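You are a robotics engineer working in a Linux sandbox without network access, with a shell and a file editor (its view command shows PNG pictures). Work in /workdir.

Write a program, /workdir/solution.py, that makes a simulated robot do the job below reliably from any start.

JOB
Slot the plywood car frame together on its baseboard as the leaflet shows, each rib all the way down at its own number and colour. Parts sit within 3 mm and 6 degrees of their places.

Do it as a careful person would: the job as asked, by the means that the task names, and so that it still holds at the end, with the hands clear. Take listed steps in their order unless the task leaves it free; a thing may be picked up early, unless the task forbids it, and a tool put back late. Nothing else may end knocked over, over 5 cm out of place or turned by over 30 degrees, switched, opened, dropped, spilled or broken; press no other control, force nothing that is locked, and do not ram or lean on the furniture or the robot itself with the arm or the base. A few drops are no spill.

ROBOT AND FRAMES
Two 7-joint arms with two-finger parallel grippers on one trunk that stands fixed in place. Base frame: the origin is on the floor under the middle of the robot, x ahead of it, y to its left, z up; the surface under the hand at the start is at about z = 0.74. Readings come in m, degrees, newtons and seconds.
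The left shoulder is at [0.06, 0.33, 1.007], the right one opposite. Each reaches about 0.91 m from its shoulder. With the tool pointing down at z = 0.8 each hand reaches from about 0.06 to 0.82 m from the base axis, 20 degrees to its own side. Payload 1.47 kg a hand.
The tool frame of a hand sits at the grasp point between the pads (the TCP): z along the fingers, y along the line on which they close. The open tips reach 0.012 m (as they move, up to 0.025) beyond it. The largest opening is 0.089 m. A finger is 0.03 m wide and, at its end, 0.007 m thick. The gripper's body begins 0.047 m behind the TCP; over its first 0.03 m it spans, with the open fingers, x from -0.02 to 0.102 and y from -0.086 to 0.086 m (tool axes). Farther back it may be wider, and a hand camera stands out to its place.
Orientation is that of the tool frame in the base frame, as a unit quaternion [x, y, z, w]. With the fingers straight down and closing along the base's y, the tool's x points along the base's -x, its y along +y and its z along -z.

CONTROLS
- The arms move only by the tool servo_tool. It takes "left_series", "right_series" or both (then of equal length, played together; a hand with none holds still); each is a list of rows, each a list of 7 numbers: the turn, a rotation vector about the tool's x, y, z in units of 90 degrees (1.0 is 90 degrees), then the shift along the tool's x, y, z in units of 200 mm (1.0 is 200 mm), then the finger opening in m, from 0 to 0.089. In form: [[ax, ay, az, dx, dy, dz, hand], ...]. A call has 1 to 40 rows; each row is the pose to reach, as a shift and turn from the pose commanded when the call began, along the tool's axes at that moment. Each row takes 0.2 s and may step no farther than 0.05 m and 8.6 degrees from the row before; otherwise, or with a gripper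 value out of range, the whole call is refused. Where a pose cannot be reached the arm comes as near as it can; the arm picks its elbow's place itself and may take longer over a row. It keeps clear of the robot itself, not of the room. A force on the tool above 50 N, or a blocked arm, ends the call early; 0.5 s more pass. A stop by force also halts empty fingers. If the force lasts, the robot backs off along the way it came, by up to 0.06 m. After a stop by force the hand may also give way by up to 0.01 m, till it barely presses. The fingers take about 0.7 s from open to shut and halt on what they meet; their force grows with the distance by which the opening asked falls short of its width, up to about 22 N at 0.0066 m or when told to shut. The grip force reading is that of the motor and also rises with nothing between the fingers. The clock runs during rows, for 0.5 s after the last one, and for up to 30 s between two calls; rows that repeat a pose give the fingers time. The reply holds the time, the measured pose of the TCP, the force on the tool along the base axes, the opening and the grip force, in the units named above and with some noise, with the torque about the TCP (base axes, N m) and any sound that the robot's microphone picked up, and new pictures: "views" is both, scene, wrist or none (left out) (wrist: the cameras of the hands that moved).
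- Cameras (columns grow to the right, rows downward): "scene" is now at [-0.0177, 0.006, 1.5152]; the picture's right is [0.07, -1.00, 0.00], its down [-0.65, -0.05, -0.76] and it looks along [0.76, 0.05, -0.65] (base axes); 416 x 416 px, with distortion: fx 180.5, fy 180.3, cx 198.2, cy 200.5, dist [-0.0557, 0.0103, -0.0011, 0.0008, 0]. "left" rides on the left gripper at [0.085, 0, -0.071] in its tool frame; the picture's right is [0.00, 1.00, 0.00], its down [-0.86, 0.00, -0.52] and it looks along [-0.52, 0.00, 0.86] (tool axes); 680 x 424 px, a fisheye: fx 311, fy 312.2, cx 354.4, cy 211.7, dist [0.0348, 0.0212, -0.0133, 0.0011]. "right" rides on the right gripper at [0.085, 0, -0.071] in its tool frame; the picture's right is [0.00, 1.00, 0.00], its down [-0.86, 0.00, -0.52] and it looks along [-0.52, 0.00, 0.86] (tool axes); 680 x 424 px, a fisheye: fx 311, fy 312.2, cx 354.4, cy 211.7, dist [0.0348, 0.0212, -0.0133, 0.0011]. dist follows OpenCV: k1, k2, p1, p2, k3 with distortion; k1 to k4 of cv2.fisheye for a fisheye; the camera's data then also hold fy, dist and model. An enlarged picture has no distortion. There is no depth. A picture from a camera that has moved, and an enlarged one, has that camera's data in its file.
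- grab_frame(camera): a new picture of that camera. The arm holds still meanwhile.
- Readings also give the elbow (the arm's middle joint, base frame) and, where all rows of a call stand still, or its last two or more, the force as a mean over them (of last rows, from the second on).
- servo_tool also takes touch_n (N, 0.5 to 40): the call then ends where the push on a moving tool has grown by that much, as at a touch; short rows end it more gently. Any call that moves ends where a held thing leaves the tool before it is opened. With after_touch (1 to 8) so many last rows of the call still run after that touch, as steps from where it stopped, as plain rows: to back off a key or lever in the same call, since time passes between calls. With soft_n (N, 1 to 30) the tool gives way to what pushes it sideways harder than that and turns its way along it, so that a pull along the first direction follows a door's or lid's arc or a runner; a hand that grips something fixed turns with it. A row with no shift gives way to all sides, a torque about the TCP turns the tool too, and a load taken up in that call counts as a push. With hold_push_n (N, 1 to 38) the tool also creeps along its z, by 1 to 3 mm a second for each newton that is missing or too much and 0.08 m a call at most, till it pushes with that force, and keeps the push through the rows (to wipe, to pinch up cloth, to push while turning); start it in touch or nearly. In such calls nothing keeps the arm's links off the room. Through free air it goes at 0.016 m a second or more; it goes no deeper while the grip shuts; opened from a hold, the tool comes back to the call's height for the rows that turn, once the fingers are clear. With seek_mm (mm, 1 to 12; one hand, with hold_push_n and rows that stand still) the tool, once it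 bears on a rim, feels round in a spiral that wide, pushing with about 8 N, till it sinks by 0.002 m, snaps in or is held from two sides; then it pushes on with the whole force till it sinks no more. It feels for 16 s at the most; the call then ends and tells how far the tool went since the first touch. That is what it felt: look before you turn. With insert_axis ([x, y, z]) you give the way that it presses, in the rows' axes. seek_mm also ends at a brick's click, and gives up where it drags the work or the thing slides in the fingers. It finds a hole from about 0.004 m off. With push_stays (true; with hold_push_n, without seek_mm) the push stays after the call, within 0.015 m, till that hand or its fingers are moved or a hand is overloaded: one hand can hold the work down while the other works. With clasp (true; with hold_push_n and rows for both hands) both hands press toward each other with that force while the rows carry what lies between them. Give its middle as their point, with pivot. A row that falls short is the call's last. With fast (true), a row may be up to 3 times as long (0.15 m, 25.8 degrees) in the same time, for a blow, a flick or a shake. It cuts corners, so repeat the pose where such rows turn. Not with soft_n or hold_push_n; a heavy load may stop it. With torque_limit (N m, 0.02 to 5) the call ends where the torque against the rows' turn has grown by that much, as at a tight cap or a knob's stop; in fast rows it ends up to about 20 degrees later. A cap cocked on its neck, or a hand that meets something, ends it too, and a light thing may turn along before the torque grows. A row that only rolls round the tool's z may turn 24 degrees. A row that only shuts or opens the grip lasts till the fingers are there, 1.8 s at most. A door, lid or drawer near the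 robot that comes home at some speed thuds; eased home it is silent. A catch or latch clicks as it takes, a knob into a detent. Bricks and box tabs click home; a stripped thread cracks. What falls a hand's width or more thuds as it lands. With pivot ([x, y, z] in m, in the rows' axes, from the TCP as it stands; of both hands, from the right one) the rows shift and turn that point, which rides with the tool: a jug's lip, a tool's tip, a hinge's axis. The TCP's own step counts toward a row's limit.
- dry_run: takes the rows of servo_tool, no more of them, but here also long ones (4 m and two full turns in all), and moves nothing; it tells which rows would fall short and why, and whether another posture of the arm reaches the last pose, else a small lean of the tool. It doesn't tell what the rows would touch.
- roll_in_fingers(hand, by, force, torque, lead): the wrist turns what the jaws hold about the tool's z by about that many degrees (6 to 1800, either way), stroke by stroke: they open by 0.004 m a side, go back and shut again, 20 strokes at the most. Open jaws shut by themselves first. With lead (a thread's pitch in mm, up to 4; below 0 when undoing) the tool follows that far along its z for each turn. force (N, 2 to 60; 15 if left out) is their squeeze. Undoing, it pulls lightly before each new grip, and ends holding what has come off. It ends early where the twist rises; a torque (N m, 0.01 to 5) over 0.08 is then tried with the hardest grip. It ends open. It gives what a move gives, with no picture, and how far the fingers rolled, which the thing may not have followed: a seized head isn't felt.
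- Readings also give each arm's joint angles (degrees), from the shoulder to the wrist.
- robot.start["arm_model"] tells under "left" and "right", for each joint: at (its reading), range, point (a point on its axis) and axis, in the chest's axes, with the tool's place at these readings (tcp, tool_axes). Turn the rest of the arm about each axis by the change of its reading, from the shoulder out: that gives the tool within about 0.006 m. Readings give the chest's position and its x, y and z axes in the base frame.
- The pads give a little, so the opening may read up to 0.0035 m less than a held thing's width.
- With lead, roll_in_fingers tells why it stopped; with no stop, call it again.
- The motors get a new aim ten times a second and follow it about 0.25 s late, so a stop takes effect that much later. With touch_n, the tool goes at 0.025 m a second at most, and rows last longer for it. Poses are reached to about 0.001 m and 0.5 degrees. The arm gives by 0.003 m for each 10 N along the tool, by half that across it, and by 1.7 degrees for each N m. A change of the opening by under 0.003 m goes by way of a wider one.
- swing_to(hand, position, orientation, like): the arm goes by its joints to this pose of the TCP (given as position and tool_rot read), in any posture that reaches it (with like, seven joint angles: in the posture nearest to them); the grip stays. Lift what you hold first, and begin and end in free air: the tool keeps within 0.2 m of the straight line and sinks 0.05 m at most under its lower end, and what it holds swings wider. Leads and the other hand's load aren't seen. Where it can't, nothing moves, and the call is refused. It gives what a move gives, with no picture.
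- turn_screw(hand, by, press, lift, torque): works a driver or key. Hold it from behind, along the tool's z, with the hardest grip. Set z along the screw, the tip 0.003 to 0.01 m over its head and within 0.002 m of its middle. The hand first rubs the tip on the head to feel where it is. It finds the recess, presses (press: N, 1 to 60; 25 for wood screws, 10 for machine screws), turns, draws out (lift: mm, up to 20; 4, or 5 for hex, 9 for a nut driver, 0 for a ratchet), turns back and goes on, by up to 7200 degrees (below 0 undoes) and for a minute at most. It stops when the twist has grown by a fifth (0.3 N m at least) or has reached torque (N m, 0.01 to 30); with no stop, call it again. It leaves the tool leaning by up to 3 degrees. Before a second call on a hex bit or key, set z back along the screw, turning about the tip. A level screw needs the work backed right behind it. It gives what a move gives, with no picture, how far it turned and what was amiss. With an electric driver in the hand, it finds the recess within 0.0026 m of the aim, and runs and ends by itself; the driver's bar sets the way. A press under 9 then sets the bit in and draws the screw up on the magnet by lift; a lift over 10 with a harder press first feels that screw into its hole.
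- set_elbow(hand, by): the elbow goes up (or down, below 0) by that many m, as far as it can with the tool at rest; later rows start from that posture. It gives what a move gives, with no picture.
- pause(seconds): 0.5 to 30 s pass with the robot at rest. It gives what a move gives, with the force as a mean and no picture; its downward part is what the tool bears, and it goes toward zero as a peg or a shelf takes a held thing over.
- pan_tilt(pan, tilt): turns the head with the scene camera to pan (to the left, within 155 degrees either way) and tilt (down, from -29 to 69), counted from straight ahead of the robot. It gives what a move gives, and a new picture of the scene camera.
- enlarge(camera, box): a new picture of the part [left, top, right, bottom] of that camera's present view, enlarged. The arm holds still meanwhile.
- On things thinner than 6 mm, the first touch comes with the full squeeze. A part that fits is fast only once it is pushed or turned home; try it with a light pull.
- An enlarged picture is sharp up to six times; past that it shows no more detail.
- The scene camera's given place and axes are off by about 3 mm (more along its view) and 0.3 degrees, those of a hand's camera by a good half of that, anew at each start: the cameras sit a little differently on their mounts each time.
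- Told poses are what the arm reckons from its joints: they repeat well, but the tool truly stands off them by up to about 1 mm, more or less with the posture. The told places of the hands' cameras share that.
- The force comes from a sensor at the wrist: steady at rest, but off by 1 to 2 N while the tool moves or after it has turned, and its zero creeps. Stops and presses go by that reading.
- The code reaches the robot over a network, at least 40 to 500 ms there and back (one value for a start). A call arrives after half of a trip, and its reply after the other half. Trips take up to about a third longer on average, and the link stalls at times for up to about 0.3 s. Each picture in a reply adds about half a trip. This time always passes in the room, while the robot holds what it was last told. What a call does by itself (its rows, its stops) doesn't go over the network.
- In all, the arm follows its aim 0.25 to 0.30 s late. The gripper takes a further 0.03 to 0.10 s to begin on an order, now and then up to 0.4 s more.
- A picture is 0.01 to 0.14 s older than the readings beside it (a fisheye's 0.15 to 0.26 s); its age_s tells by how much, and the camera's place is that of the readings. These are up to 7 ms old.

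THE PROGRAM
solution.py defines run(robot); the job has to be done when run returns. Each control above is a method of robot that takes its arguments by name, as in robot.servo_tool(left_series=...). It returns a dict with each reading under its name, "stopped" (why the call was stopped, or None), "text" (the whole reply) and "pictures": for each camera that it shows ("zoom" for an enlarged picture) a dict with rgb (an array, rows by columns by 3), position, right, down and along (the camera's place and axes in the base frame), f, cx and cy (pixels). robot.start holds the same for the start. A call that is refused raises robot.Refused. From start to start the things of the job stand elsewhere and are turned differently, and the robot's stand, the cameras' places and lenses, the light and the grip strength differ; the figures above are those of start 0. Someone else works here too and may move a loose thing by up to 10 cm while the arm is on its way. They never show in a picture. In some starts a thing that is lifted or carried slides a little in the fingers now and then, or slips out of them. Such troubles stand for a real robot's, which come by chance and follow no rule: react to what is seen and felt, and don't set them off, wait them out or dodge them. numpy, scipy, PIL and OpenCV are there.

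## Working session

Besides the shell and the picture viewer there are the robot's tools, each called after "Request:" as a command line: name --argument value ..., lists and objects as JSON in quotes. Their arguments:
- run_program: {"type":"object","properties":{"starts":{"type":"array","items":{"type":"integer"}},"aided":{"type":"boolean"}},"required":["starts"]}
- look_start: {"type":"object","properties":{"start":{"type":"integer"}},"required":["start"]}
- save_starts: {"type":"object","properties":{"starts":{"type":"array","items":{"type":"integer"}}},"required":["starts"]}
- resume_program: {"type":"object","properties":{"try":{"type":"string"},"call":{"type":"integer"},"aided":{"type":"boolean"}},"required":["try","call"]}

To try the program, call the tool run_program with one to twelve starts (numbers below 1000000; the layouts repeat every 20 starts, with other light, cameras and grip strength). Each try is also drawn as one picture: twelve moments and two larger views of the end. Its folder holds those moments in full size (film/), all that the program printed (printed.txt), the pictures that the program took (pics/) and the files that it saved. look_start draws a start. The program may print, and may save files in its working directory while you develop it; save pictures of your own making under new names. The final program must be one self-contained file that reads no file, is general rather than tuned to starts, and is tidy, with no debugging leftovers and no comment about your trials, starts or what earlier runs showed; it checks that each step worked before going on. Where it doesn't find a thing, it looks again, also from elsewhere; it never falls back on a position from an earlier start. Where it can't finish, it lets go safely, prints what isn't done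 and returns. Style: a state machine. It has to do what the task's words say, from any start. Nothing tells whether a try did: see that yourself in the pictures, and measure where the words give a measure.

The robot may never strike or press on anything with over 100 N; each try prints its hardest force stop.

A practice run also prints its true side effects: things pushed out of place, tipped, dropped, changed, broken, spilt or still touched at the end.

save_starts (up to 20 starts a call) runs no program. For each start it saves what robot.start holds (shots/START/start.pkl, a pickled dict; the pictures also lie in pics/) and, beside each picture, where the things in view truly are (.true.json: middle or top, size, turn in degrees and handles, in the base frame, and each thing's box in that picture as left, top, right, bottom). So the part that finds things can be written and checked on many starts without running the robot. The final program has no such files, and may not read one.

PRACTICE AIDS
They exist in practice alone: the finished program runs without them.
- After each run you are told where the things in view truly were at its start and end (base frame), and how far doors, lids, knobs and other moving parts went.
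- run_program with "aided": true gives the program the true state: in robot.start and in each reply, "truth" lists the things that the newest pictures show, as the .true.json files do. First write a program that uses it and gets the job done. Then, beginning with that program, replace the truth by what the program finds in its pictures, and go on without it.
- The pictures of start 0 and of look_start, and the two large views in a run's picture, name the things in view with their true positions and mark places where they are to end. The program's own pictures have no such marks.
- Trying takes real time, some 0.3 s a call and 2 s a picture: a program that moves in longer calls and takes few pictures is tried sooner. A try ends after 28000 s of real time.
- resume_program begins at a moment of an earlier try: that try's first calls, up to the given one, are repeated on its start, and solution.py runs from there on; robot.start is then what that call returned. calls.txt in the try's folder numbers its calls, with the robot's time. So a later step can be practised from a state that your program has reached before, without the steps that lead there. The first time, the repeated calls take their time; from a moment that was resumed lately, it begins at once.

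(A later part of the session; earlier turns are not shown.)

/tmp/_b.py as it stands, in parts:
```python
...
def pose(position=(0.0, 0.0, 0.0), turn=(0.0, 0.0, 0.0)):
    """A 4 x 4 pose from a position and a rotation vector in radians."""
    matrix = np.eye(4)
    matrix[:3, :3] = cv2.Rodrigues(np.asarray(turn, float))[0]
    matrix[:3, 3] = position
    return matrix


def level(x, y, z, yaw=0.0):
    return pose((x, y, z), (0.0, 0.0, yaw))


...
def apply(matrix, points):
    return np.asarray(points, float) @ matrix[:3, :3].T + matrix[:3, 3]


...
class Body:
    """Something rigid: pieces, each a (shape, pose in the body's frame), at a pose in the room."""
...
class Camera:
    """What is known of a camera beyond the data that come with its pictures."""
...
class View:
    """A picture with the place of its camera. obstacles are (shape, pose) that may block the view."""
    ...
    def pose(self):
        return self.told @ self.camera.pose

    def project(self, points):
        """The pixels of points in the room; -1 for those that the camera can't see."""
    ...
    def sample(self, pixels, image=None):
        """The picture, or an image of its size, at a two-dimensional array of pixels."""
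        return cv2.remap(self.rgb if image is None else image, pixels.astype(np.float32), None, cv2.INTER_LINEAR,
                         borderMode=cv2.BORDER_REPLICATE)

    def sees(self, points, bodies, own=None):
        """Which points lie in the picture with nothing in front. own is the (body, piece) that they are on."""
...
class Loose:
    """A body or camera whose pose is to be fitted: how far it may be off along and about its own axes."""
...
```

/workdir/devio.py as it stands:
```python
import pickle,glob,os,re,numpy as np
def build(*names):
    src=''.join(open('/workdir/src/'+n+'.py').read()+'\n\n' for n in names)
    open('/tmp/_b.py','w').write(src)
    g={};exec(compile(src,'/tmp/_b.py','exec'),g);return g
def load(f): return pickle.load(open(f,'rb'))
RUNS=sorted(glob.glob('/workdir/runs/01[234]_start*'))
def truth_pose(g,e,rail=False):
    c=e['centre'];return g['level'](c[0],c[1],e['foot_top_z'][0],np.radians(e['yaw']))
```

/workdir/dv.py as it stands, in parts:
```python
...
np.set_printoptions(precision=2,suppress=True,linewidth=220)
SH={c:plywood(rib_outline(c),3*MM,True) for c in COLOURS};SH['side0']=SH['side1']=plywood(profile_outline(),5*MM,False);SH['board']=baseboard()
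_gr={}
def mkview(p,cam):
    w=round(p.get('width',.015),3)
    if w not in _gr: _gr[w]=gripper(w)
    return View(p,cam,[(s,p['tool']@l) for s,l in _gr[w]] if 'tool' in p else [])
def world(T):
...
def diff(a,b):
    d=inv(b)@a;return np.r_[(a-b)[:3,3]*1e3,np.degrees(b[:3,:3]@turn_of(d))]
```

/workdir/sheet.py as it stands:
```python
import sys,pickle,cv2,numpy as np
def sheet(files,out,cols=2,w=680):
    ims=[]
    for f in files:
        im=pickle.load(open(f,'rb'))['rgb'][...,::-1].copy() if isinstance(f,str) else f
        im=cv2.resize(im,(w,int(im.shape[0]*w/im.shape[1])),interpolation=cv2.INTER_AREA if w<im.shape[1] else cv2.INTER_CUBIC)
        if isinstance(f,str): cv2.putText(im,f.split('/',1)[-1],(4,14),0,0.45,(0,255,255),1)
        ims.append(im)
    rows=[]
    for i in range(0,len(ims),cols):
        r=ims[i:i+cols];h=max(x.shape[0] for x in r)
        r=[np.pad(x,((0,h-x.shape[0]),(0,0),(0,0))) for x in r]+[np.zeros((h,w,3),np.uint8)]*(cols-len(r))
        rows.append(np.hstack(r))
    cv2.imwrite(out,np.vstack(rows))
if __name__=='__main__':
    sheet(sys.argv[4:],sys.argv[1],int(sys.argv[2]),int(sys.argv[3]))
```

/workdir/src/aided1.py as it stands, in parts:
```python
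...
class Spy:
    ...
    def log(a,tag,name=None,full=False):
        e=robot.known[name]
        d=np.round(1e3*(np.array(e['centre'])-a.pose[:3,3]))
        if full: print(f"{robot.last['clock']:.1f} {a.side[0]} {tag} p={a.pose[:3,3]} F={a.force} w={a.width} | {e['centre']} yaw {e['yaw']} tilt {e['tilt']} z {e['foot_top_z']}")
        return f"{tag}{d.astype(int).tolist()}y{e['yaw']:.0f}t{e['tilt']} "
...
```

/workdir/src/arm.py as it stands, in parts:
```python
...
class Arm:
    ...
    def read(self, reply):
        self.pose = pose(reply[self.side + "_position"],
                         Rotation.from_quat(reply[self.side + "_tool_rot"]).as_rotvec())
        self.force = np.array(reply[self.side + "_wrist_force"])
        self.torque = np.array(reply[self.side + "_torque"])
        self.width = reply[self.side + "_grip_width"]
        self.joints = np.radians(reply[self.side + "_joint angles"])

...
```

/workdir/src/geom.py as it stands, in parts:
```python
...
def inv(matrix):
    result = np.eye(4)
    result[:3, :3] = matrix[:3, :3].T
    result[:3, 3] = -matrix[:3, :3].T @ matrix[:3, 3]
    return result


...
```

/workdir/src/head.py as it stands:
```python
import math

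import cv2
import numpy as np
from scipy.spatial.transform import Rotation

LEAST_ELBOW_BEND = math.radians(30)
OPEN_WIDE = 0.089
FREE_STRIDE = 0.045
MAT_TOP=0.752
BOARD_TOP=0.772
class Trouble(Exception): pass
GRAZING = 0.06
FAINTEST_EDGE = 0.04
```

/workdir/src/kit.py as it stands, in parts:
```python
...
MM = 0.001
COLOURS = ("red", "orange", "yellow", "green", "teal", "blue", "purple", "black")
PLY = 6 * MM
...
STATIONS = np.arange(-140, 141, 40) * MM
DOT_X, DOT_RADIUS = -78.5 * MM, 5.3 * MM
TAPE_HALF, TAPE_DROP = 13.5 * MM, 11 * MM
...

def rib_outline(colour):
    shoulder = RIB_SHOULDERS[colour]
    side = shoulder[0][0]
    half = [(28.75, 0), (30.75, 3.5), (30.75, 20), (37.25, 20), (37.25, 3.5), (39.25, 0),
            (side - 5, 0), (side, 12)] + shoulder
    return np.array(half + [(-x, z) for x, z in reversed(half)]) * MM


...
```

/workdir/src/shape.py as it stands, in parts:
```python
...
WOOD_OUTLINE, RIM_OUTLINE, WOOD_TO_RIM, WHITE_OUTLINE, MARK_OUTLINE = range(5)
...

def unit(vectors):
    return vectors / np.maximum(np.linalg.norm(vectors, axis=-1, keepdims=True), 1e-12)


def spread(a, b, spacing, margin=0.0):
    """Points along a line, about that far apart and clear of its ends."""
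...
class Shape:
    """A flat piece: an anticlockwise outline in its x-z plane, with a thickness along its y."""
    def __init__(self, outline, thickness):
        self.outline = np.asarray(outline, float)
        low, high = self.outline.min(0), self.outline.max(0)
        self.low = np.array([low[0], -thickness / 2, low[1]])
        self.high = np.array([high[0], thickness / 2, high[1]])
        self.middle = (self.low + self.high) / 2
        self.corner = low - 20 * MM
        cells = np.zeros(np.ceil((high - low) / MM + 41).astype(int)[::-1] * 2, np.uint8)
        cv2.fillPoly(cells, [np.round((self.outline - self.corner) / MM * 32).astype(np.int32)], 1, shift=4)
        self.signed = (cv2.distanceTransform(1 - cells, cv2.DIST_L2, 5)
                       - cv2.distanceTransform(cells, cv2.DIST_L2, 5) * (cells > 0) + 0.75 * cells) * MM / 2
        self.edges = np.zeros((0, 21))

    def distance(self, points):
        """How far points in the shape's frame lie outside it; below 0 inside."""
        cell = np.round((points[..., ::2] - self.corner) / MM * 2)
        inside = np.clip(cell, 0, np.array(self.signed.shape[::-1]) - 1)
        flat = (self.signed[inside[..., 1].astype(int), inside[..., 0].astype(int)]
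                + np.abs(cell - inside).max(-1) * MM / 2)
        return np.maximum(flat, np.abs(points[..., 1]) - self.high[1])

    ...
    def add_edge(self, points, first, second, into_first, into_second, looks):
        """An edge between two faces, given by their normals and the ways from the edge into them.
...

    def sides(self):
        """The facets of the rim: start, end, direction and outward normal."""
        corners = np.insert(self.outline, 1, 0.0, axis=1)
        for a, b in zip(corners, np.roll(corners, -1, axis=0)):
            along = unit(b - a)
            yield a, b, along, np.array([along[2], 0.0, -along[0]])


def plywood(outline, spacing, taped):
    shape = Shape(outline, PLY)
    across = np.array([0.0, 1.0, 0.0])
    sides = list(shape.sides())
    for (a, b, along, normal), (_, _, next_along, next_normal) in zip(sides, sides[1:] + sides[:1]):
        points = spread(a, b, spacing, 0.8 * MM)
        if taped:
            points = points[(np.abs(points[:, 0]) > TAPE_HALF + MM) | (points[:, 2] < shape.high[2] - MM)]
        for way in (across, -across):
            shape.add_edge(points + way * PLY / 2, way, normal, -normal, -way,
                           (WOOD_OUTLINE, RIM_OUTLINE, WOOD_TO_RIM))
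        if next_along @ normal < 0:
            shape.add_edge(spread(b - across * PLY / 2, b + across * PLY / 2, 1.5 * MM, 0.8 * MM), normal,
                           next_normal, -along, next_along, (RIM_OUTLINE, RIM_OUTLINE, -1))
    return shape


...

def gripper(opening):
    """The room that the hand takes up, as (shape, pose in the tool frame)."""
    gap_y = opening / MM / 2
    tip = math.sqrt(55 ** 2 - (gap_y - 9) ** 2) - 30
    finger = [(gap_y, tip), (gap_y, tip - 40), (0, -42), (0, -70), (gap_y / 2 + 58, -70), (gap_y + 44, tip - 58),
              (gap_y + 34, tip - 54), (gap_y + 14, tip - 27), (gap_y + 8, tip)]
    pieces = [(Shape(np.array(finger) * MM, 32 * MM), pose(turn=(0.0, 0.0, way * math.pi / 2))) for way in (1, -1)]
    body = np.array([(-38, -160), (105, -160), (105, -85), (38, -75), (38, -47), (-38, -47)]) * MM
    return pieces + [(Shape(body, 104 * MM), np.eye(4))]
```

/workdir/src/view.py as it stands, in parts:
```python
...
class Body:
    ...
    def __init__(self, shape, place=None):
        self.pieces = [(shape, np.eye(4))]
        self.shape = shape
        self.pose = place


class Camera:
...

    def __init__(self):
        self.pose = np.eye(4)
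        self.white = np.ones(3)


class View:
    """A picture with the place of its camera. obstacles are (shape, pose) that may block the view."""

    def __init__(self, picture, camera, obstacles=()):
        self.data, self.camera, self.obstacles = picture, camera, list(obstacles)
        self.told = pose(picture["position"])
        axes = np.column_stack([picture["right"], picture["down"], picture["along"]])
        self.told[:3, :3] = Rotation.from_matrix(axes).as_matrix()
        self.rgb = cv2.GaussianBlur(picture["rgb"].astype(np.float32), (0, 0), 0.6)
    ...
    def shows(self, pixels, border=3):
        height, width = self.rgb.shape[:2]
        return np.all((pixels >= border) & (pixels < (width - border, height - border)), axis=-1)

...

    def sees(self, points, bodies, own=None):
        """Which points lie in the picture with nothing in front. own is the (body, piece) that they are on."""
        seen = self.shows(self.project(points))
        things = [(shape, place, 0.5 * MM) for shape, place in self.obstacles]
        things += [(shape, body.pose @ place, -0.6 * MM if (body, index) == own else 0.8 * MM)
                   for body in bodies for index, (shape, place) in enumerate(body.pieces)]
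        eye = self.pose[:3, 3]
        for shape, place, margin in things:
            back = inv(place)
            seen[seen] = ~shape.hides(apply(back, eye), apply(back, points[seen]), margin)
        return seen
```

```bash
cd /workdir; cat >> dv.py <<'E'
SEAT={'side0':level(-.034,0,-.008,-np.pi/2),'side1':level(.034,0,-.008,-np.pi/2),**{c:level(0,s,0) for c,s in zip(COLOURS,STATIONS)}}
ORDER=['side0','side1',*COLOURS]
def calibrate(r):
    C={}
    for side,n in(('left','0side0'),('right','1side1')):
        ps=[load(f'{r}/{k}.pkl') for k in(side+'_viewA',n+'_viewB',n+'_pre') if os.path.exists(f'{r}/{k}.pkl')]
        cam=Camera();vs=[mkview(p,cam) for p in ps];B=world(ps[-1]['truth']);b=B['board'];bs=list(B.values())
        fit(vs,[b],[Loose(b,(20,20,.5),(.05,.05,3)),Loose(cam,(1.8,1.8,2.8),.2)],bs,(7,5,3,2,1.2,1.0))
        X=apply(b.pose,[(x,y,.001) for x in(-.055,0,.06) for y in np.arange(-.16,.17,.02)]);v=vs[0]
        cam.white=np.median(v.sample(v.project(X[v.sees(X,bs)])[None])[0],0)
        C[side]=cam
    return C
def assembled(B,upto):
    for n in ORDER[:upto]:
        if np.linalg.norm(diff(B[n].pose,B['board'].pose@SEAT[n])[:3])<4: B['board'].pieces.append((SH[n],SEAT[n]));del B[n]
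    return B
E
cat > t10.py <<'E'
from dv import *
rng=np.random.default_rng(0);R={}
for r in RUNS:
  C=calibrate(r)
  for f in sorted(glob.glob(r+'/*.pkl')):
    m=re.match(r'(\d)([a-z]+[01]?)(_\d)?_(pre|hover|out).pkl',f.split('/')[-1])
    if not m: continue
    j,n,kind=int(m[1]),m[2],m[4];p=load(f);cam=C[p['side']];v=mkview(p,cam);B=assembled(world(p['truth']),j);bs=list(B.values());b=B[n];bd=B['board']
    t=b.pose.copy();tb=bd.pose.copy();c0=cam.pose.copy();h=b.shape.high[2]
    if kind=='pre':
        b.pose=t@pose(rng.normal(0,1,3)*(.002,.002,0),(0,0,rng.normal()*.01))
        L=Loose(b,(5,5,1),(3,.3,2));res=fit([v],[b],[L],bs)
        d=diff(b.pose@pose((0,0,h)),t@pose((0,0,h)));d=np.r_[t[:3,:3].T@d[:3],t[:3,:3].T@d[3:]]
    elif kind=='hover':
        loc=inv(p['tool'])@t
        # snap to the fingers' plane
        e=inv(p['tool'])@t;y=e[:3,1];fix=Rotation.align_vectors([[0,np.sign(y[1]),0]],[y])[0].as_matrix();e[:3,:3]=fix@e[:3,:3];e[1,3]=0
        b.pose=p['tool']@e@pose((rng.normal()*.002,0,rng.normal()*.003))
        bd.pose=tb@pose(rng.normal(0,1,3)*(.0015,.0015,0))
        L=Loose(b,(5,.15,6),(.15,2,.15),(0,0,h-.015));LB=Loose(bd,(4,4,.7),(.1,.1,1))
        res=fit([v],[b,bd],[L,LB,Loose(cam,.7,.15)],bs,(6,4,2.5,1.5,1,1))
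        d=diff(inv(bd.pose)@b.pose,inv(tb)@t);d=np.r_[SEAT[n][:3,:3].T@d[:3],SEAT[n][:3,:3].T@d[3:]]
    else:
        b.pose=t@pose(rng.normal(0,1,3)*(.001,.001,.002))
        L=Loose(b,(2,2,4),(2,2,1),(0,0,h/2));LB=Loose(bd,(3,3,.7),(.1,.1,1))
        res=fit([v],[b,bd],[L,LB,Loose(cam,.7,.15)],bs)
        d=diff(inv(bd.pose)@b.pose,inv(tb)@t);d=np.r_[SEAT[n][:3,:3].T@d[:3],SEAT[n][:3,:3].T@d[3:]]
    cam.pose=c0
    R.setdefault((kind,j),[]).append(np.r_[d,res[0],res[-1][0]])
for k in sorted(R):
    a=np.array(R[k]);print(k[0][:3],ORDER[k[1]].ljust(6),len(a),'mean',a[:,:6].mean(0).round(1),'sd',a[:,:6].std(0).round(1),'max',np.abs(a[:,:6]).max(0).round(1),'share %.2f %.2f n %d b %.2f'%(a[:,6].min(),a[:,6].mean(),a[:,7].mean(),a[:,8].min()))
E
time python t10.py
```

```text
hov side0  19 mean [-2.7 -0.1  1.8 -0.1  0.8  0.1] sd [2.1 0.4 3.2 0.1 0.9 0.1] max [9.2 1.1 7.6 0.3 2.7 0.4] share 0.62 0.76 n 52 b 0.93
hov side1  19 mean [ 1.  -0.3  1.2 -0.  -0.2  0. ] sd [3.4 0.5 2.9 0.1 1.6 0.1] max [8.4 1.  6.8 0.3 3.2 0.4] share 0.61 0.75 n 63 b 0.89
hov red    20 mean [ 0.4 -0.3  1.2 -0.1  0.8  0. ] sd [1.1 0.3 1.9 0.1 0.5 0.2] max [2.6 0.9 7.1 0.4 1.6 0.5] share 0.65 0.79 n 41 b 0.77
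hov orange 20 mean [-0.2 -0.1  1.   0.   0.8 -0. ] sd [0.7 0.3 2.  0.1 0.5 0.1] max [1.7 0.8 9.1 0.2 2.1 0.3] share 0.67 0.83 n 45 b 0.79
hov yellow 20 mean [-0.3 -0.1  0.   0.   0.3 -0.1] sd [0.8 0.4 0.5 0.1 0.3 0.1] max [2.4 1.  1.4 0.3 1.  0.3] share 0.71 0.79 n 39 b 0.78
hov green  19 mean [ -0.1 -21.3   0.3  -0.1  -0.2   0. ] sd [ 0.6 88.2  0.9  0.1  0.7  0.1] max [  2.2 395.5   3.1   0.2   2.6   0.3] share 0.20 0.79 n 52 b 0.81
hov teal   20 mean [-0.2  0.1  0.   0.1 -0.1  0. ] sd [0.5 1.5 1.4 0.6 0.3 0.1] max [1.  6.2 3.6 2.5 0.7 0.4] share 0.32 0.84 n 54 b 0.62
hov blue   20 mean [-0.4 -0.4  0.8 -0.1 -0.1  0.1] sd [0.9 0.6 1.8 0.1 0.2 0.2] max [3.7 1.3 6.2 0.5 0.7 0.3] share 0.66 0.86 n 49 b 0.75
hov purple 20 mean [-0.1  0.2 -0.1 -0.   0.1  0. ] sd [1.  0.4 1.3 0.1 0.2 0.2] max [3.6 1.3 3.8 0.3 0.4 0.4] share 0.65 0.83 n 39 b 0.67
hov black  18 mean [ 0.3 -0.4  0.1 -0.1  0.3  0.1] sd [0.7 0.5 0.7 0.1 0.5 0.1] max [1.8 1.4 1.5 0.4 1.1 0.3] share 0.65 0.80 n 32 b 0.67
out side0  19 mean [ 0.2 -0.6  2.9 -0.6 -0.3  0. ] sd [1.8 1.2 1.7 0.7 1.  0.1] max [4.8 2.1 6.8 1.6 2.  0.3] share 0.70 0.81 n 176 b 0.92
out side1  19 mean [-0.5  0.2  1.7  0.1  0.1  0. ] sd [1.8 1.  2.4 0.6 0.7 0.1] max [5.2 1.9 6.3 1.2 1.5 0.3] share 0.63 0.77 n 170 b 0.88
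out red    20 mean [-0.2 -0.3  0.8 -0.2 -0.   0.1] sd [0.3 0.5 1.1 0.4 0.3 0.2] max [0.7 1.4 3.7 1.1 0.6 0.6] share 0.49 0.62 n 50 b 0.78
out orange 20 mean [-0.2  0.  -0.3 -0.  -0.  -0.1] sd [0.4 0.4 0.3 0.5 0.3 0.1] max [0.9 1.3 0.7 1.5 0.7 0.3] share 0.57 0.64 n 58 b 0.76
out yellow 20 mean [-0.1 -0.2 -0.2 -0.1 -0.1 -0.1] sd [0.3 0.4 0.3 0.3 0.3 0.1] max [0.6 1.2 0.6 0.7 0.7 0.2] share 0.61 0.67 n 61 b 0.78
out green  19 mean [-0.2 -0.2  0.3 -0.1  0.   0.2] sd [0.5 0.6 1.6 0.2 0.5 0.2] max [1.1 1.1 6.  0.6 1.2 0.6] share 0.64 0.73 n 65 b 0.72
out teal   20 mean [ 0.1  0.1  0.1 -0.  -0.2 -0. ] sd [0.7 0.5 1.2 0.2 0.3 0.2] max [1.6 1.1 3.4 0.5 0.7 0.7] share 0.66 0.74 n 71 b 0.62
out blue   20 mean [-0.1 -0.2  0.1 -0.1  0.1  0.1] sd [0.9 0.4 1.8 0.3 0.4 0.2] max [3.3 1.1 5.8 0.7 0.9 0.4] share 0.58 0.75 n 66 b 0.74
out purple 20 mean [ 0.2  0.2  0.3  0.2 -0.8 -0. ] sd [0.6 0.5 1.2 0.3 1.  0.2] max [1.3 1.3 2.7 0.9 2.3 0.6] share 0.61 0.70 n 63 b 0.69
out black  18 mean [-0.3 -0.5 -0.7  0.2 -0.1 -0.1] sd [0.4 1.8 0.4 0.3 0.2 0.1] max [1.1 5.9 1.6 1.  0.4 0.3] share 0.45 0.66 n 51 b 0.69
pre side0  20 mean [-0.6 -0.2  0.1 -0.3 -0.   0. ] sd [1.9 1.1 0.3 0.9 0.1 0.4] max [5.6 3.1 0.8 2.7 0.2 1.4] share 0.27 0.75 n 178 b 0.27
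pre side1  21 mean [-0.4  0.2  0.1 -0.5  0.  -0.1] sd [1.4 1.1 0.4 1.2 0.1 0.5] max [4.3 3.6 1.4 4.  0.3 1.5] share 0.31 0.71 n 171 b 0.31
pre red    22 mean [ 0.4 -0.1 -0.2 -0.5 -0.  -0.4] sd [1.2 1.2 0.2 1.1 0.  1. ] max [2.6 4.  0.5 1.8 0.  4.8] share 0.37 0.76 n 55 b 0.37
pre orange 20 mean [ 0.6  0.7 -0.1  0.7 -0.  -0. ] sd [1.2 0.5 0.3 1.6 0.  0.1] max [4.2 1.6 0.7 2.3 0.  0.2] share 0.76 0.82 n 66 b 0.76
pre yellow 22 mean [-0.   0.2 -0.2 -0.1 -0.  -0.3] sd [0.6 1.6 0.3 1.2 0.  1. ] max [1.3 5.5 0.7 2.4 0.  3.7] share 0.33 0.77 n 69 b 0.33
pre green  21 mean [-0.3 -0.5 -0.5 -0.   0.  -0.2] sd [0.9 1.4 0.4 0.5 0.  0.9] max [1.7 4.8 1.  1.1 0.  3.1] share 0.23 0.79 n 69 b 0.23
pre teal   21 mean [ 0.1  0.7 -0.1 -0.2  0.   0. ] sd [0.7 0.9 0.4 0.9 0.  0.1] max [1.3 4.  0.8 4.4 0.  0.3] share 0.80 0.84 n 72 b 0.80
pre blue   21 mean [-0.1 -0.1 -0.5  0.   0.  -0.3] sd [1.1 1.5 0.3 0.3 0.  0.7] max [2.  5.5 1.  0.6 0.  3.4] share 0.31 0.81 n 69 b 0.31
pre purple 22 mean [-0.1 -0.3 -0.2 -0.5 -0.  -0.3] sd [1.  2.2 0.3 1.2 0.  1.6] max [3.6 5.7 0.8 3.5 0.  3.8] share 0.22 0.66 n 66 b 0.22
pre black  20 mean [-0.2  0.1 -0.3 -0.  -0.  -0.1] sd [1.3 1.4 0.3 0.8 0.  0.3] max [4.4 4.1 0.8 1.3 0.  0.9] share 0.22 0.74 n 58 b 0.22
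real	0m39.032s
user	0m36.013s
sys	0m0.979s
```

```bash
cd /workdir; cat >> src/kit.py <<'E'
E
python - <<'E'
import re
s=open('src/kit.py').read()
s=s.replace('''

def rib_outline''','''
# How each surface looks beside the white of the baseboard, in natural logarithms: red over green,
# blue over green, and the least and the most brightness.
SURFACES = {
    "red": (0.92, -0.03, -1.4, 0.2), "orange": (0.55, -0.84, -1.1, 0.3), "yellow": (0.13, -1.3, -0.9, 0.4),
    "green": (-0.66, -0.57, -1.5, 0.2), "teal": (-0.98, 0.03, -1.2, 0.2), "blue": (-0.38, 0.63, -1.3, 0.2),
    "purple": (0.5, 0.82, -1.3, 0.2), "black": (0.0, 0.03, -1.2, -0.55), "white": (0.0, 0.0, -0.55, 0.5),
    "rim": (0.19, -0.12, -1.6, -0.45), "wood": (0.15, -0.31, -1.7, 0.1), "mat": (-0.115, -0.02, -1.6, 0.0),
}


def rib_outline''',1)
open('src/kit.py','w').write(s)

s=open('src/shape.py').read()
s=s.replace('''        self.edges = np.zeros((0, 21))
''','''        self.edges = np.zeros((0, 21))
        self.patches = np.zeros((0, 8))
        self.marks = []
''')
s=s.replace('''    def sides(self):''','''    def add_patches(self, points, normal, surface, weight):
        """Points that show that surface, and how much each counts in recognising the shape."""
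        points = np.reshape(points, (-1, 3))
        rest = np.tile([*normal, list(SURFACES).index(surface), weight], (len(points), 1))
        self.patches = np.vstack([self.patches, np.hstack([points, rest])])

    def sides(self):''')
a=s.index('def plywood');b=s.index('def gripper')
s=s[:a]+'''def plywood(outline, spacing, tape=None):
    """A rib with tape of that colour over its crown, or a side profile."""
    shape = Shape(outline, PLY)
    height, sides = shape.high[2], list(shape.sides())
    for (a, b, along, normal), (_, _, next_along, next_normal) in zip(sides, sides[1:] + sides[:1]):
        points = spread(a, b, spacing, 0.8 * MM)
        points = points[(np.abs(points[:, 0]) > TAPE_HALF + MM) | (points[:, 2] < height - MM) | (tape is None)]
        for way in (ACROSS, -ACROSS):
            shape.add_edge(points + way * PLY / 2, way, normal, -normal, -way,
                           (WOOD_OUTLINE, RIM_OUTLINE, WOOD_TO_RIM))
        if next_along @ normal < 0:
            shape.add_edge(spread(b - ACROSS * PLY / 2, b + ACROSS * PLY / 2, 1.5 * MM, 0.8 * MM), normal,
                           next_normal, -along, next_along, (RIM_OUTLINE, RIM_OUTLINE, -1))
        if len(points) > 1 and shape.distance(points + normal * 9 * MM).min() > 5 * MM:
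            shape.add_patches(points[1::3] if len(points) > 3 else points.mean(0), normal, "rim", 1.0)
            if tape is None and normal[2] > 0.8:
                shape.marks.append(("rim", points.mean(0)))
    grid = np.stack(np.meshgrid(np.linspace(shape.low[0] + 6 * MM, shape.high[0] - 6 * MM, 6 if tape else 9), 0.0,
                                np.linspace(14 * MM, height - 16 * MM, 3)), -1).reshape(-1, 3)
    for way in (ACROSS, -ACROSS):
        shape.add_patches(grid[shape.distance(grid) < -2.5 * MM] + way * PLY / 2, way, "wood", 0.5)
    if tape:
        ends = np.array([(-1.0, 0.0, 0.0), (1.0, 0.0, 0.0)])
        strip = spread(*(ends * TAPE_HALF + UP * height), 9 * MM)
        shape.add_patches(strip, UP, tape, 2.0)
        shape.marks.append((tape, UP * height))
        for way in (ACROSS, -ACROSS):
            shape.add_patches(strip + way * PLY / 2 - UP * TAPE_DROP / 2, way, tape, 2.0)
    return shape


def baseboard():
    half_width, half_length, height = 88 * MM, 190 * MM, 20 * MM
    shape = Shape([(-half_width, -height), (half_width, -height), (half_width, 0), (-half_width, 0)], 2 * half_length)
    corners = np.array([(-1, -1, 0), (1, -1, 0), (1, 1, 0), (-1, 1, 0)]) * (half_width, half_length, 0.0)
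    for a, b in zip(corners, np.roll(corners, -1, axis=0)):
        outward = np.cross(unit(b - a), UP)
        shape.add_edge(spread(a, b, 5 * MM, 3 * MM), UP, outward, -outward, -UP, (WHITE_OUTLINE, -1, WHITE_OUTLINE))
        shape.add_patches(spread(a, b, 40 * MM) - outward * 4 * MM, UP, "white", 0.5)
    angles = np.linspace(0, 2 * math.pi, 10, endpoint=False)
    ring = np.c_[np.cos(angles), np.sin(angles), np.zeros(10)]
    for colour, station in zip(COLOURS, STATIONS):
        dot = np.array([DOT_X, station, 0.0])
        shape.add_edge(dot + ring * DOT_RADIUS, UP, UP, ring, -ring, (-1, -1, WHITE_OUTLINE))
        shape.add_patches(dot, UP, colour, 2.0)
        shape.marks.append((colour, dot))
    return shape


'''+s[b:]
s=s.replace('''

def unit(vectors)''','''ACROSS, UP = np.eye(3)[1:]


def unit(vectors)''',1)
open('src/shape.py','w').write(s)

s=open('src/view.py').read()
s=s.replace("self.white = np.ones(3)","self.white = np.array([176.0, 169.0, 158.0])")
s=s.replace('''    def sees(self''','''    @cached_property
    def evidence(self):
        """For each surface, an image of how well the pixels fit it; below 0 where the mat shows instead."""
        logs = np.log(cv2.GaussianBlur(self.rgb, (0, 0), 0.7) / self.camera.white.astype(np.float32) + 0.04)
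        tint = (logs[..., 0] - logs[..., 1]) + 1j * (logs[..., 2] - logs[..., 1])
        brightness = np.log(np.exp(logs).mean(2) / 1.04)
        layers = {}
        for name, (red, blue, least, most) in SURFACES.items():
            strength = math.hypot(red, blue)
            off = tint * complex(np.exp(-1j * math.atan2(blue, red))) - strength
            misfit = ((off.real / (0.04 + 0.25 * strength)) ** 2 + (off.imag / (0.04 + 0.1 * strength)) ** 2
                      + ((brightness - np.clip(brightness, least, most)) / 0.15) ** 2)
            layers[name] = cv2.GaussianBlur(np.exp(-misfit / 2), (0, 0), 1.2)
        return np.array([layer - 0.6 * layers["mat"] for layer in layers.values()])

    def rate(self, points, surfaces):
        """How well the picture fits those surfaces (their numbers) at the points; 0 outside it."""
        pixels = self.project(points)
        shown = self.shows(pixels)
        cells = np.where(shown[..., None], pixels + 0.5, 0).astype(int)
        return self.evidence[surfaces, cells[..., 1], cells[..., 0]] * shown

    def sees(self''')
open('src/view.py','w').write(s)
s=open('src/head.py').read().replace('import math\n','import math\nfrom functools import cached_property\n')
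open('src/head.py','w').write(s)
s=open('dv.py').read().replace("3*MM,True)","3*MM,c)").replace("5*MM,False)","5*MM)")
open('dv.py','w').write(s)
E
cat > src/find.py <<'E'
# ---------------------------------------------------------------- searching pictures

def poses_of(positions, turns):
    poses = np.tile(np.eye(4), (len(positions), 1, 1))
    poses[:, :3, :3], poses[:, :3, 3] = Rotation.from_rotvec(turns).as_matrix(), positions
    return poses


def carried(poses, points):
    """The points of a shape at each of many poses."""
    return points @ poses[:, :3, :3].transpose(0, 2, 1) + poses[:, None, :3, 3]


def likeness(shape, poses, views):
    """How well the colours in the views fit the shape at each of the poses."""
    points, normals = carried(poses, shape.patches[:, :3]), shape.patches[:, 3:6] @ poses[:, :3, :3].transpose(0, 2, 1)
    total = np.zeros(len(poses))
    for view in views:
        facing = (unit(view.pose[:3, 3] - points) * normals).sum(2)
        total += (np.clip(3 * facing, 0, 1) * view.rate(points, shape.patches[:, 6].astype(int))) @ shape.patches[:, 7]
    return total / shape.patches[:, 7].sum()


def has_room(shape, poses, bodies):
    """Which poses keep the shape out of the table and of the other bodies."""
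    points = carried(poses, shape.patches[:, :3])
    inside = points[..., 2] < TABLE_TOP - 4 * MM
    for body in bodies:
        for piece, place in body.pieces:
            inside |= piece.distance(apply(inv(body.pose @ place), points)) < MM
    return inside.mean(1) < 0.3


def climb(shape, poses, views, shift_mm, turn_deg, tries=60):
    """Improves each pose by trials round it, ever closer. Returns the poses, the best one first."""
    chance = np.random.default_rng(0)
    pivot = pose((0.0, 0.0, shape.high[2]))
    for scale in (1.0, 0.8, 0.6, 0.4, 0.25, 0.15):
        steps = chance.normal(0.0, scale, (len(poses) * tries, 6)) * (chance.random((len(poses) * tries, 6)) < 0.6)
        steps[::tries] = 0.0
        steps = pivot @ poses_of(steps[:, :3] * shift_mm * MM, steps[:, 3:] * np.radians(turn_deg)) @ inv(pivot)
        trials = np.repeat(poses, tries, axis=0) @ steps
        scores = likeness(shape, trials, views).reshape(-1, tries)
        poses = trials[np.arange(len(poses)) * tries + scores.argmax(1)]
    return poses[np.argsort(-scores.max(1))]


def spots(surface, heights, views, count):
    """The places at those heights over the table that look most like that surface."""
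    grid = np.stack(np.meshgrid(*(np.arange(*span, 4 * MM) for span in WORK_AREA), heights), -1).reshape(-1, 3)
    votes = sum(view.rate(grid, list(SURFACES).index(surface)) for view in views)
    best, found = grid[np.argsort(-votes)[:3000]], []
    while len(best) and len(found) < count:
        found.append(best[0])
        best = best[np.linalg.norm(best - best[0], axis=1) > 10 * MM]
    return np.array(found)


def pinned(mark, places, turns):
    """Poses that put a mark of a shape at each of the places, with each of the turns."""
    return poses_of(np.repeat(places, len(turns), axis=0), np.tile(turns, (len(places), 1))) @ pose(-mark)


def standing_poses(shape, height, views):
    """Likely poses of a shape that stands level with its origin at that height."""
    turns = np.radians(np.arange(0, 360, 4))[:, None] * UP
    return np.vstack([pinned(mark, spots(surface, [height + mark[2]], views, 25), turns)
                      for surface, mark in shape.marks])


def fallen_poses(shape, views):
    """Likely poses of a shape that may lie or lean in any way."""
    turns = Rotation.random(3000 // len(shape.marks), random_state=0).as_rotvec()
    places = spots(shape.marks[0][0], np.arange(TABLE_TOP + 4 * MM, TABLE_TOP + 0.14, 5 * MM), views, 25)
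    return np.vstack([pinned(mark, places, turns) for _, mark in shape.marks])


def shortlist(shape, poses, views, others, shift_mm, turn_deg):
    """The few best of many poses, improved."""
    scores = np.concatenate([likeness(shape, poses[k:k + 5000], views) for k in range(0, len(poses), 5000)])
    poses = poses[np.argsort(-scores)[:1500]]
    poses = climb(shape, poses[has_room(shape, poses, others)][:30], views, shift_mm, turn_deg)
    return poses[has_room(shape, poses, others)]
E
echo "TABLE_TOP = 0.74
WORK_AREA = ((0.25, 0.9), (-0.65, 0.7))" >> src/head.py
cat > t11.py <<'E'
from dv import *
for k in SH: print(k,len(SH[k].patches),len(SH[k].marks),end='; ')
for s in range(20):
    st=load(f'shots/{s}/start.pkl');T=[e for e in __import__('json').load(open(glob.glob(f'shots/{s}/pics/*scene.true.json')[0]))]
    if s==0: print(T[0] if isinstance(T[0],dict) else T)
    break
E
python t11.py; ls shots/0 shots/0/pics
```

```text
red 66 1; orange 72 1; yellow 72 1; green 72 1; teal 72 1; blue 72 1; purple 68 1; black 68 1; side0 85 9; side1 85 9; board 36 8; ['time_s', 'things']
shots/0:
pics
start.pkl

shots/0/pics:
000_left.json
000_left.png
000_left.true.json
000_right.json
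000_right.png
000_right.true.json
000_scene.json
000_scene.png
000_scene.true.json
```

```bash
cd /workdir; cat > t11.py <<'E'
from dv import *
import json
for s in range(20):
    st=load(f'shots/{s}/start.pkl');T={e['name']:e for e in json.load(open(f'shots/{s}/pics/000_scene.true.json'))['things']}
    t=level(*T['grooved baseboard']['centre'][:2],.772)
    t0=time.process_time()
    vs=[View(p,Camera()) for k,p in st['pictures'].items()]
    sh=SH['board'];P=shortlist(sh,standing_poses(sh,.772,vs),vs,[],(4,4,0),(0,0,2))
    sc=likeness(sh,P,vs);d=np.array([diff(p,t) for p in P]);far=np.abs(d[:,:2]).max(1)>20
    b=Body(sh,P[0]);res=fit(vs,[b],[Loose(b,(10,10,.5),(.05,.05,3))]+[Loose(v.camera,(2,2,3),.2) for v in vs],[b],(7,5,3,2,1.5,1.5))
    print(s,d[0][[0,1,5]],'%.2f'%sc[0],'%.2f'%(sc[far].max() if far.any() else 0),[round(likeness(sh,P[:1],[v])[0],2) for v in vs],diff(b.pose,t)[[0,1,5]],'%.2f %d'%res[0],'%.1fs'%(time.process_time()-t0))
E
python t11.py; python sheet.py v/a.png 2 680 2>/dev/null; python - <<'E'
import cv2,numpy as np
ims=[cv2.imread(f'/workdir/shots/{s}/pics/000_{k}.png') for s in (4,5) for k in('scene','left','right')]
ims=[cv2.resize(i,(i.shape[1]*424//i.shape[0],424)) for i in ims]
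cv2.imwrite('/workdir/v/a.png',np.vstack([np.hstack(ims[:3]),np.hstack(ims[3:])]))
E
```

```text
0 [-2.89 -0.05  0.2 ] 1.31 0.59 [np.float64(0.15), np.float64(0.5), np.float64(0.59)] [-1.93 -0.97  0.13] 0.84 894 0.8s
1 [-0.3  3.   0. ] 1.44 0.56 [np.float64(0.18), np.float64(0.4), np.float64(0.47)] [-0.52 -0.53 -0.03] 0.96 894 0.8s
2 [-1.68  1.3   0.46] 0.99 0.37 [np.float64(0.11), np.float64(0.22), np.float64(0.62)] [-1.73 -0.86  0.24] 0.98 894 0.7s
3 [ 0.07 -1.22  0.4 ] 1.29 0.50 [np.float64(0.2), np.float64(0.36), np.float64(0.59)] [-1.48 -0.95  0.11] 0.96 894 0.7s
4 [-2.04  0.17 -0.11] 0.49 0.40 [np.float64(-0.02), np.float64(0.18), np.float64(0.2)] [-2.06 -2.2   0.18] 0.94 894 0.6s
5 [-4.25 -0.62  0.  ] 0.77 0.68 [np.float64(0.16), np.float64(0.52), np.float64(0.11)] [-3.29 -0.26 -0.03] 0.89 804 0.7s
6 [-2.56  0.76 -0.11] 0.61 0.35 [np.float64(0.04), np.float64(0.31), np.float64(0.46)] [-2.35 -0.8  -0.05] 0.93 894 0.7s
7 [-1.12 -2.03  0.41] 0.79 0.44 [np.float64(-0.07), np.float64(0.5), np.float64(0.52)] [-1.91 -1.2   0.17] 0.90 894 0.6s
8 [-2.62 -2.71 -0.63] 0.91 0.33 [np.float64(0.04), np.float64(0.26), np.float64(0.56)] [-3.39 -0.47  0.07] 0.96 836 0.6s
9 [-2.22 -1.5   0.16] 0.99 0.36 [np.float64(-0.19), np.float64(0.65), np.float64(0.5)] [-0.94 -2.62  0.08] 0.97 894 0.6s
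10 [-0.78  0.85  0.14] 1.01 0.61 [np.float64(-0.12), np.float64(0.46), np.float64(0.52)] [ 0.69 -1.69 -0.02] 0.94 894 0.7s
11 [-1.98  2.61 -0.26] 1.47 0.54 [np.float64(0.05), np.float64(0.54), np.float64(0.58)] [-2.45  0.29  0.01] 0.93 894 0.7s
12 [-0.35 -0.53  0.  ] 0.68 0.33 [np.float64(-0.15), np.float64(0.4), np.float64(0.56)] [-1.1  -0.09  0.02] 0.89 894 0.7sTraceback (most recent call last):
  File "/workdir/t11.py", line 5, in <module>
    t=level(*T['grooved baseboard']['centre'][:2],.772)
             ~^^^^^^^^^^^^^^^^^^^^^
KeyError: 'grooved baseboard'
```

View /workdir/v/a.png

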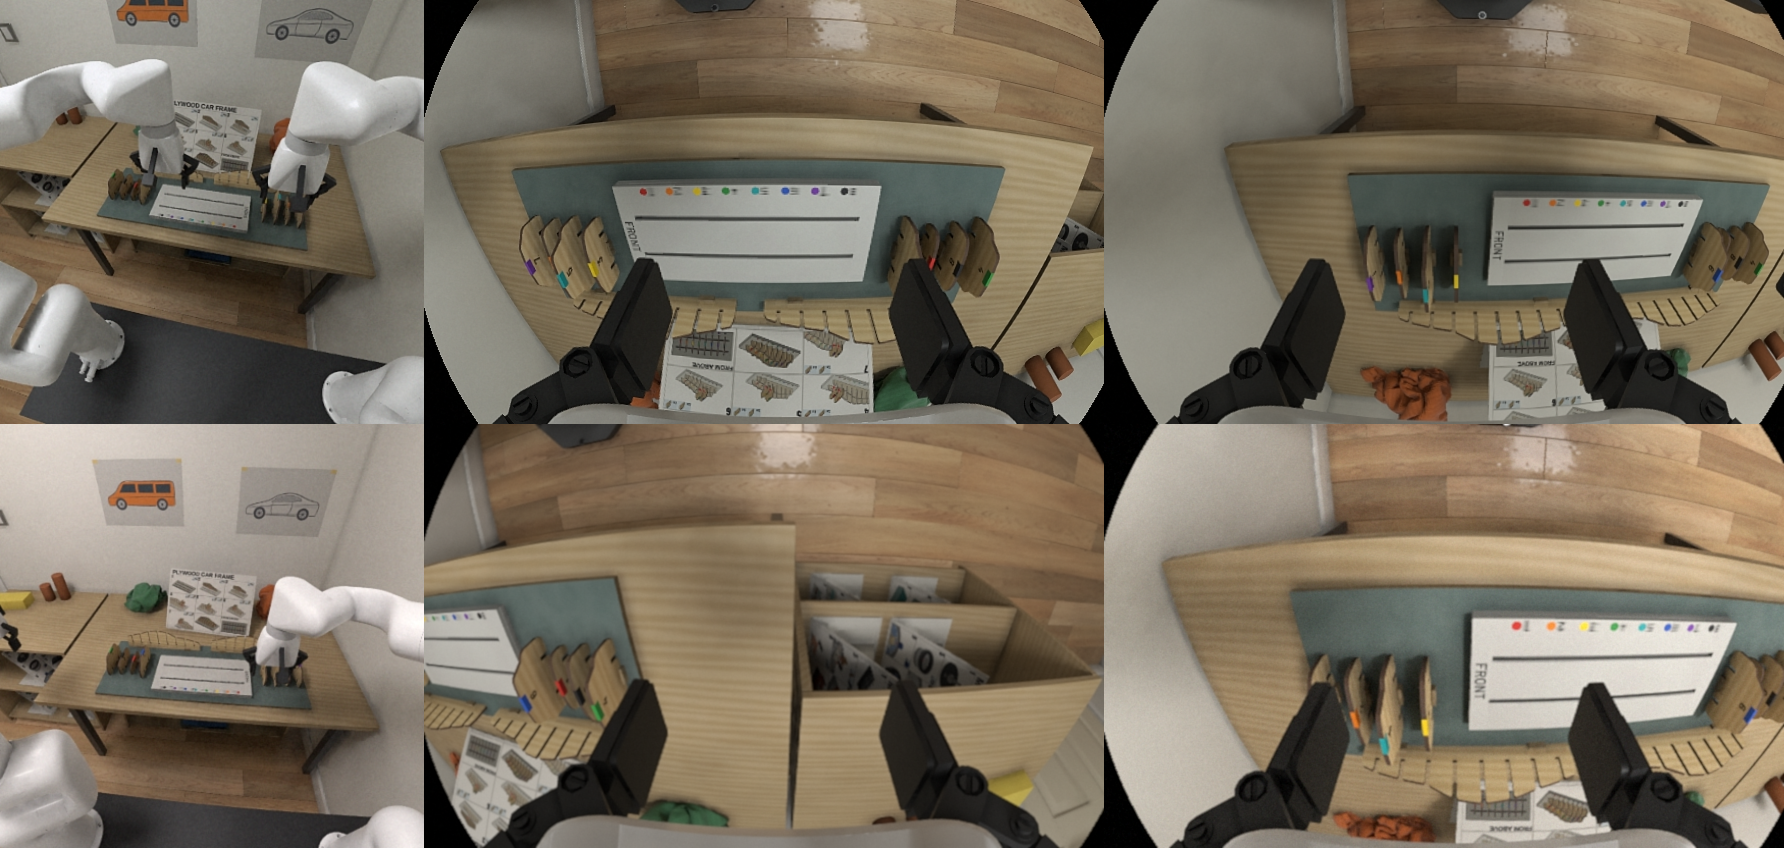

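```bash
cd /workdir; python - <<'E'
s=open('src/shape.py').read()
s=s.replace("(WHITE_OUTLINE, -1, WHITE_OUTLINE))\n        shape.add_patches","(WHITE_OUTLINE, -1, -1))\n        shape.add_patches")
open('src/shape.py','w').write(s)
s=open('src/view.py').read()
a=s.index('    def __init__(self):\n        self.pose = np.eye(4)');b=s.index('class View')
s=s[:a]+'''    def __init__(self, picture):
        self.pose = np.eye(4)
        palest = picture["rgb"].min(2)
        self.white = np.median(picture["rgb"][palest >= np.percentile(palest, 95)], axis=0)


'''+s[b:]
open('src/view.py','w').write(s)
s=open('dv.py').read().replace("cam=Camera()","cam=Camera(ps[0])")
open('dv.py','w').write(s)
s=open('t11.py').read().replace("Camera()","Camera(p)").replace("for e in json.load(open(f'shots/{s}/pics/000_scene.true.json'))['things']","for k in('scene','left','right') for e in json.load(open(f'shots/{s}/pics/000_{k}.true.json'))['things']").replace("[round(likeness(sh,P[:1],[v])[0],2) for v in vs]","np.array([likeness(sh,P[:1],[v])[0] for v in vs])")
open('t11.py','w').write(s)
E
python t11.py
```

```text
0 [-3.01 -0.22  0.24] 1.25 0.54 [0.06 0.52 0.65] [-1.68 -1.4   0.2 ] 0.79 635 1.0s
1 [-0.24  2.76 -0.1 ] 1.37 0.59 [0.08 0.41 0.46] [-0.25 -1.04 -0.01] 0.96 710 0.9s
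2 [-1.95  0.05  0.44] 1.34 0.41 [0.01 0.62 0.76] [-1.58 -1.28  0.32] 0.98 635 0.7s
3 [-0.06 -1.18  0.42] 1.39 0.49 [0.07 0.56 0.63] [-1.06 -1.57  0.17] 0.95 635 0.7s
4 [-2.04  0.66 -0.11] 1.05 0.58 [0.07 0.31 0.42] [-2.21 -2.25  0.19] 0.92 635 0.7s
5 [-4.09 -1.79 -0.41] 0.84 0.53 [0.12 0.58 0.16] [-2.67 -0.88 -0.03] 0.88 575 0.7s
6 [-2.53  0.79 -0.08] 0.93 0.51 [0.07 0.43 0.58] [-2.21 -1.04 -0.02] 0.92 635 0.7s
7 [-2.61 -1.86  0.45] 1.06 0.45 [0.03 0.52 0.65] [-1.49 -2.07  0.23] 0.88 601 0.7s
8 [-2.58 -2.64 -0.64] 1.19 0.47 [0.06 0.5  0.6 ] [-2.46 -0.61  0.13] 0.96 652 0.7s
9 [-3.6  -1.42  0.26] 1.46 0.47 [0.07 0.63 0.63] [-1.11 -2.96  0.11] 0.96 635 0.7s
10 [-0.78  0.87  0.16] 1.28 0.51 [0.08 0.45 0.58] [ 0.4  -1.82  0.07] 0.94 669 0.7s
11 [-2.31  2.46 -0.09] 1.57 0.47 [0.06 0.64 0.6 ] [-2.38 -0.03  0.04] 0.94 635 0.7s
12 [-0.35 -0.53  0.  ] 0.91 0.44 [-0.01  0.51  0.57] [-0.31 -0.54  0.07] 0.86 635 0.7sTraceback (most recent call last):
  File "/workdir/t11.py", line 5, in <module>
    t=level(*T['grooved baseboard']['centre'][:2],.772)
             ~^^^^^^^^^^^^^^^^^^^^^
KeyError: 'grooved baseboard'
```

```bash
cd /workdir; python - <<'E'
import cv2,numpy as np
ims=[cv2.imread(f'/workdir/shots/{s}/pics/000_{k}.png') for s in (13,) for k in('scene','left','right')]
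ims=[cv2.resize(i,(i.shape[1]*424//i.shape[0],424)) for i in ims]
cv2.imwrite('/workdir/v/a.png',np.hstack(ims[:3]))
s=open('t11.py').read().replace("range(20)","range(13,20)").replace("t=level(*T['grooved baseboard']['centre'][:2],.772)","c=T['frame board']['centre'];t=level(c[0]-.035,c[1],.772)")
open('t11.py','w').write(s)
E
python t11.py
```

```text
Traceback (most recent call last):
  File "/workdir/t11.py", line 5, in <module>
    c=T['frame board']['centre'];t=level(c[0]-.035,c[1],.772)
      ~^^^^^^^^^^^^^^^
KeyError: 'frame board'
```

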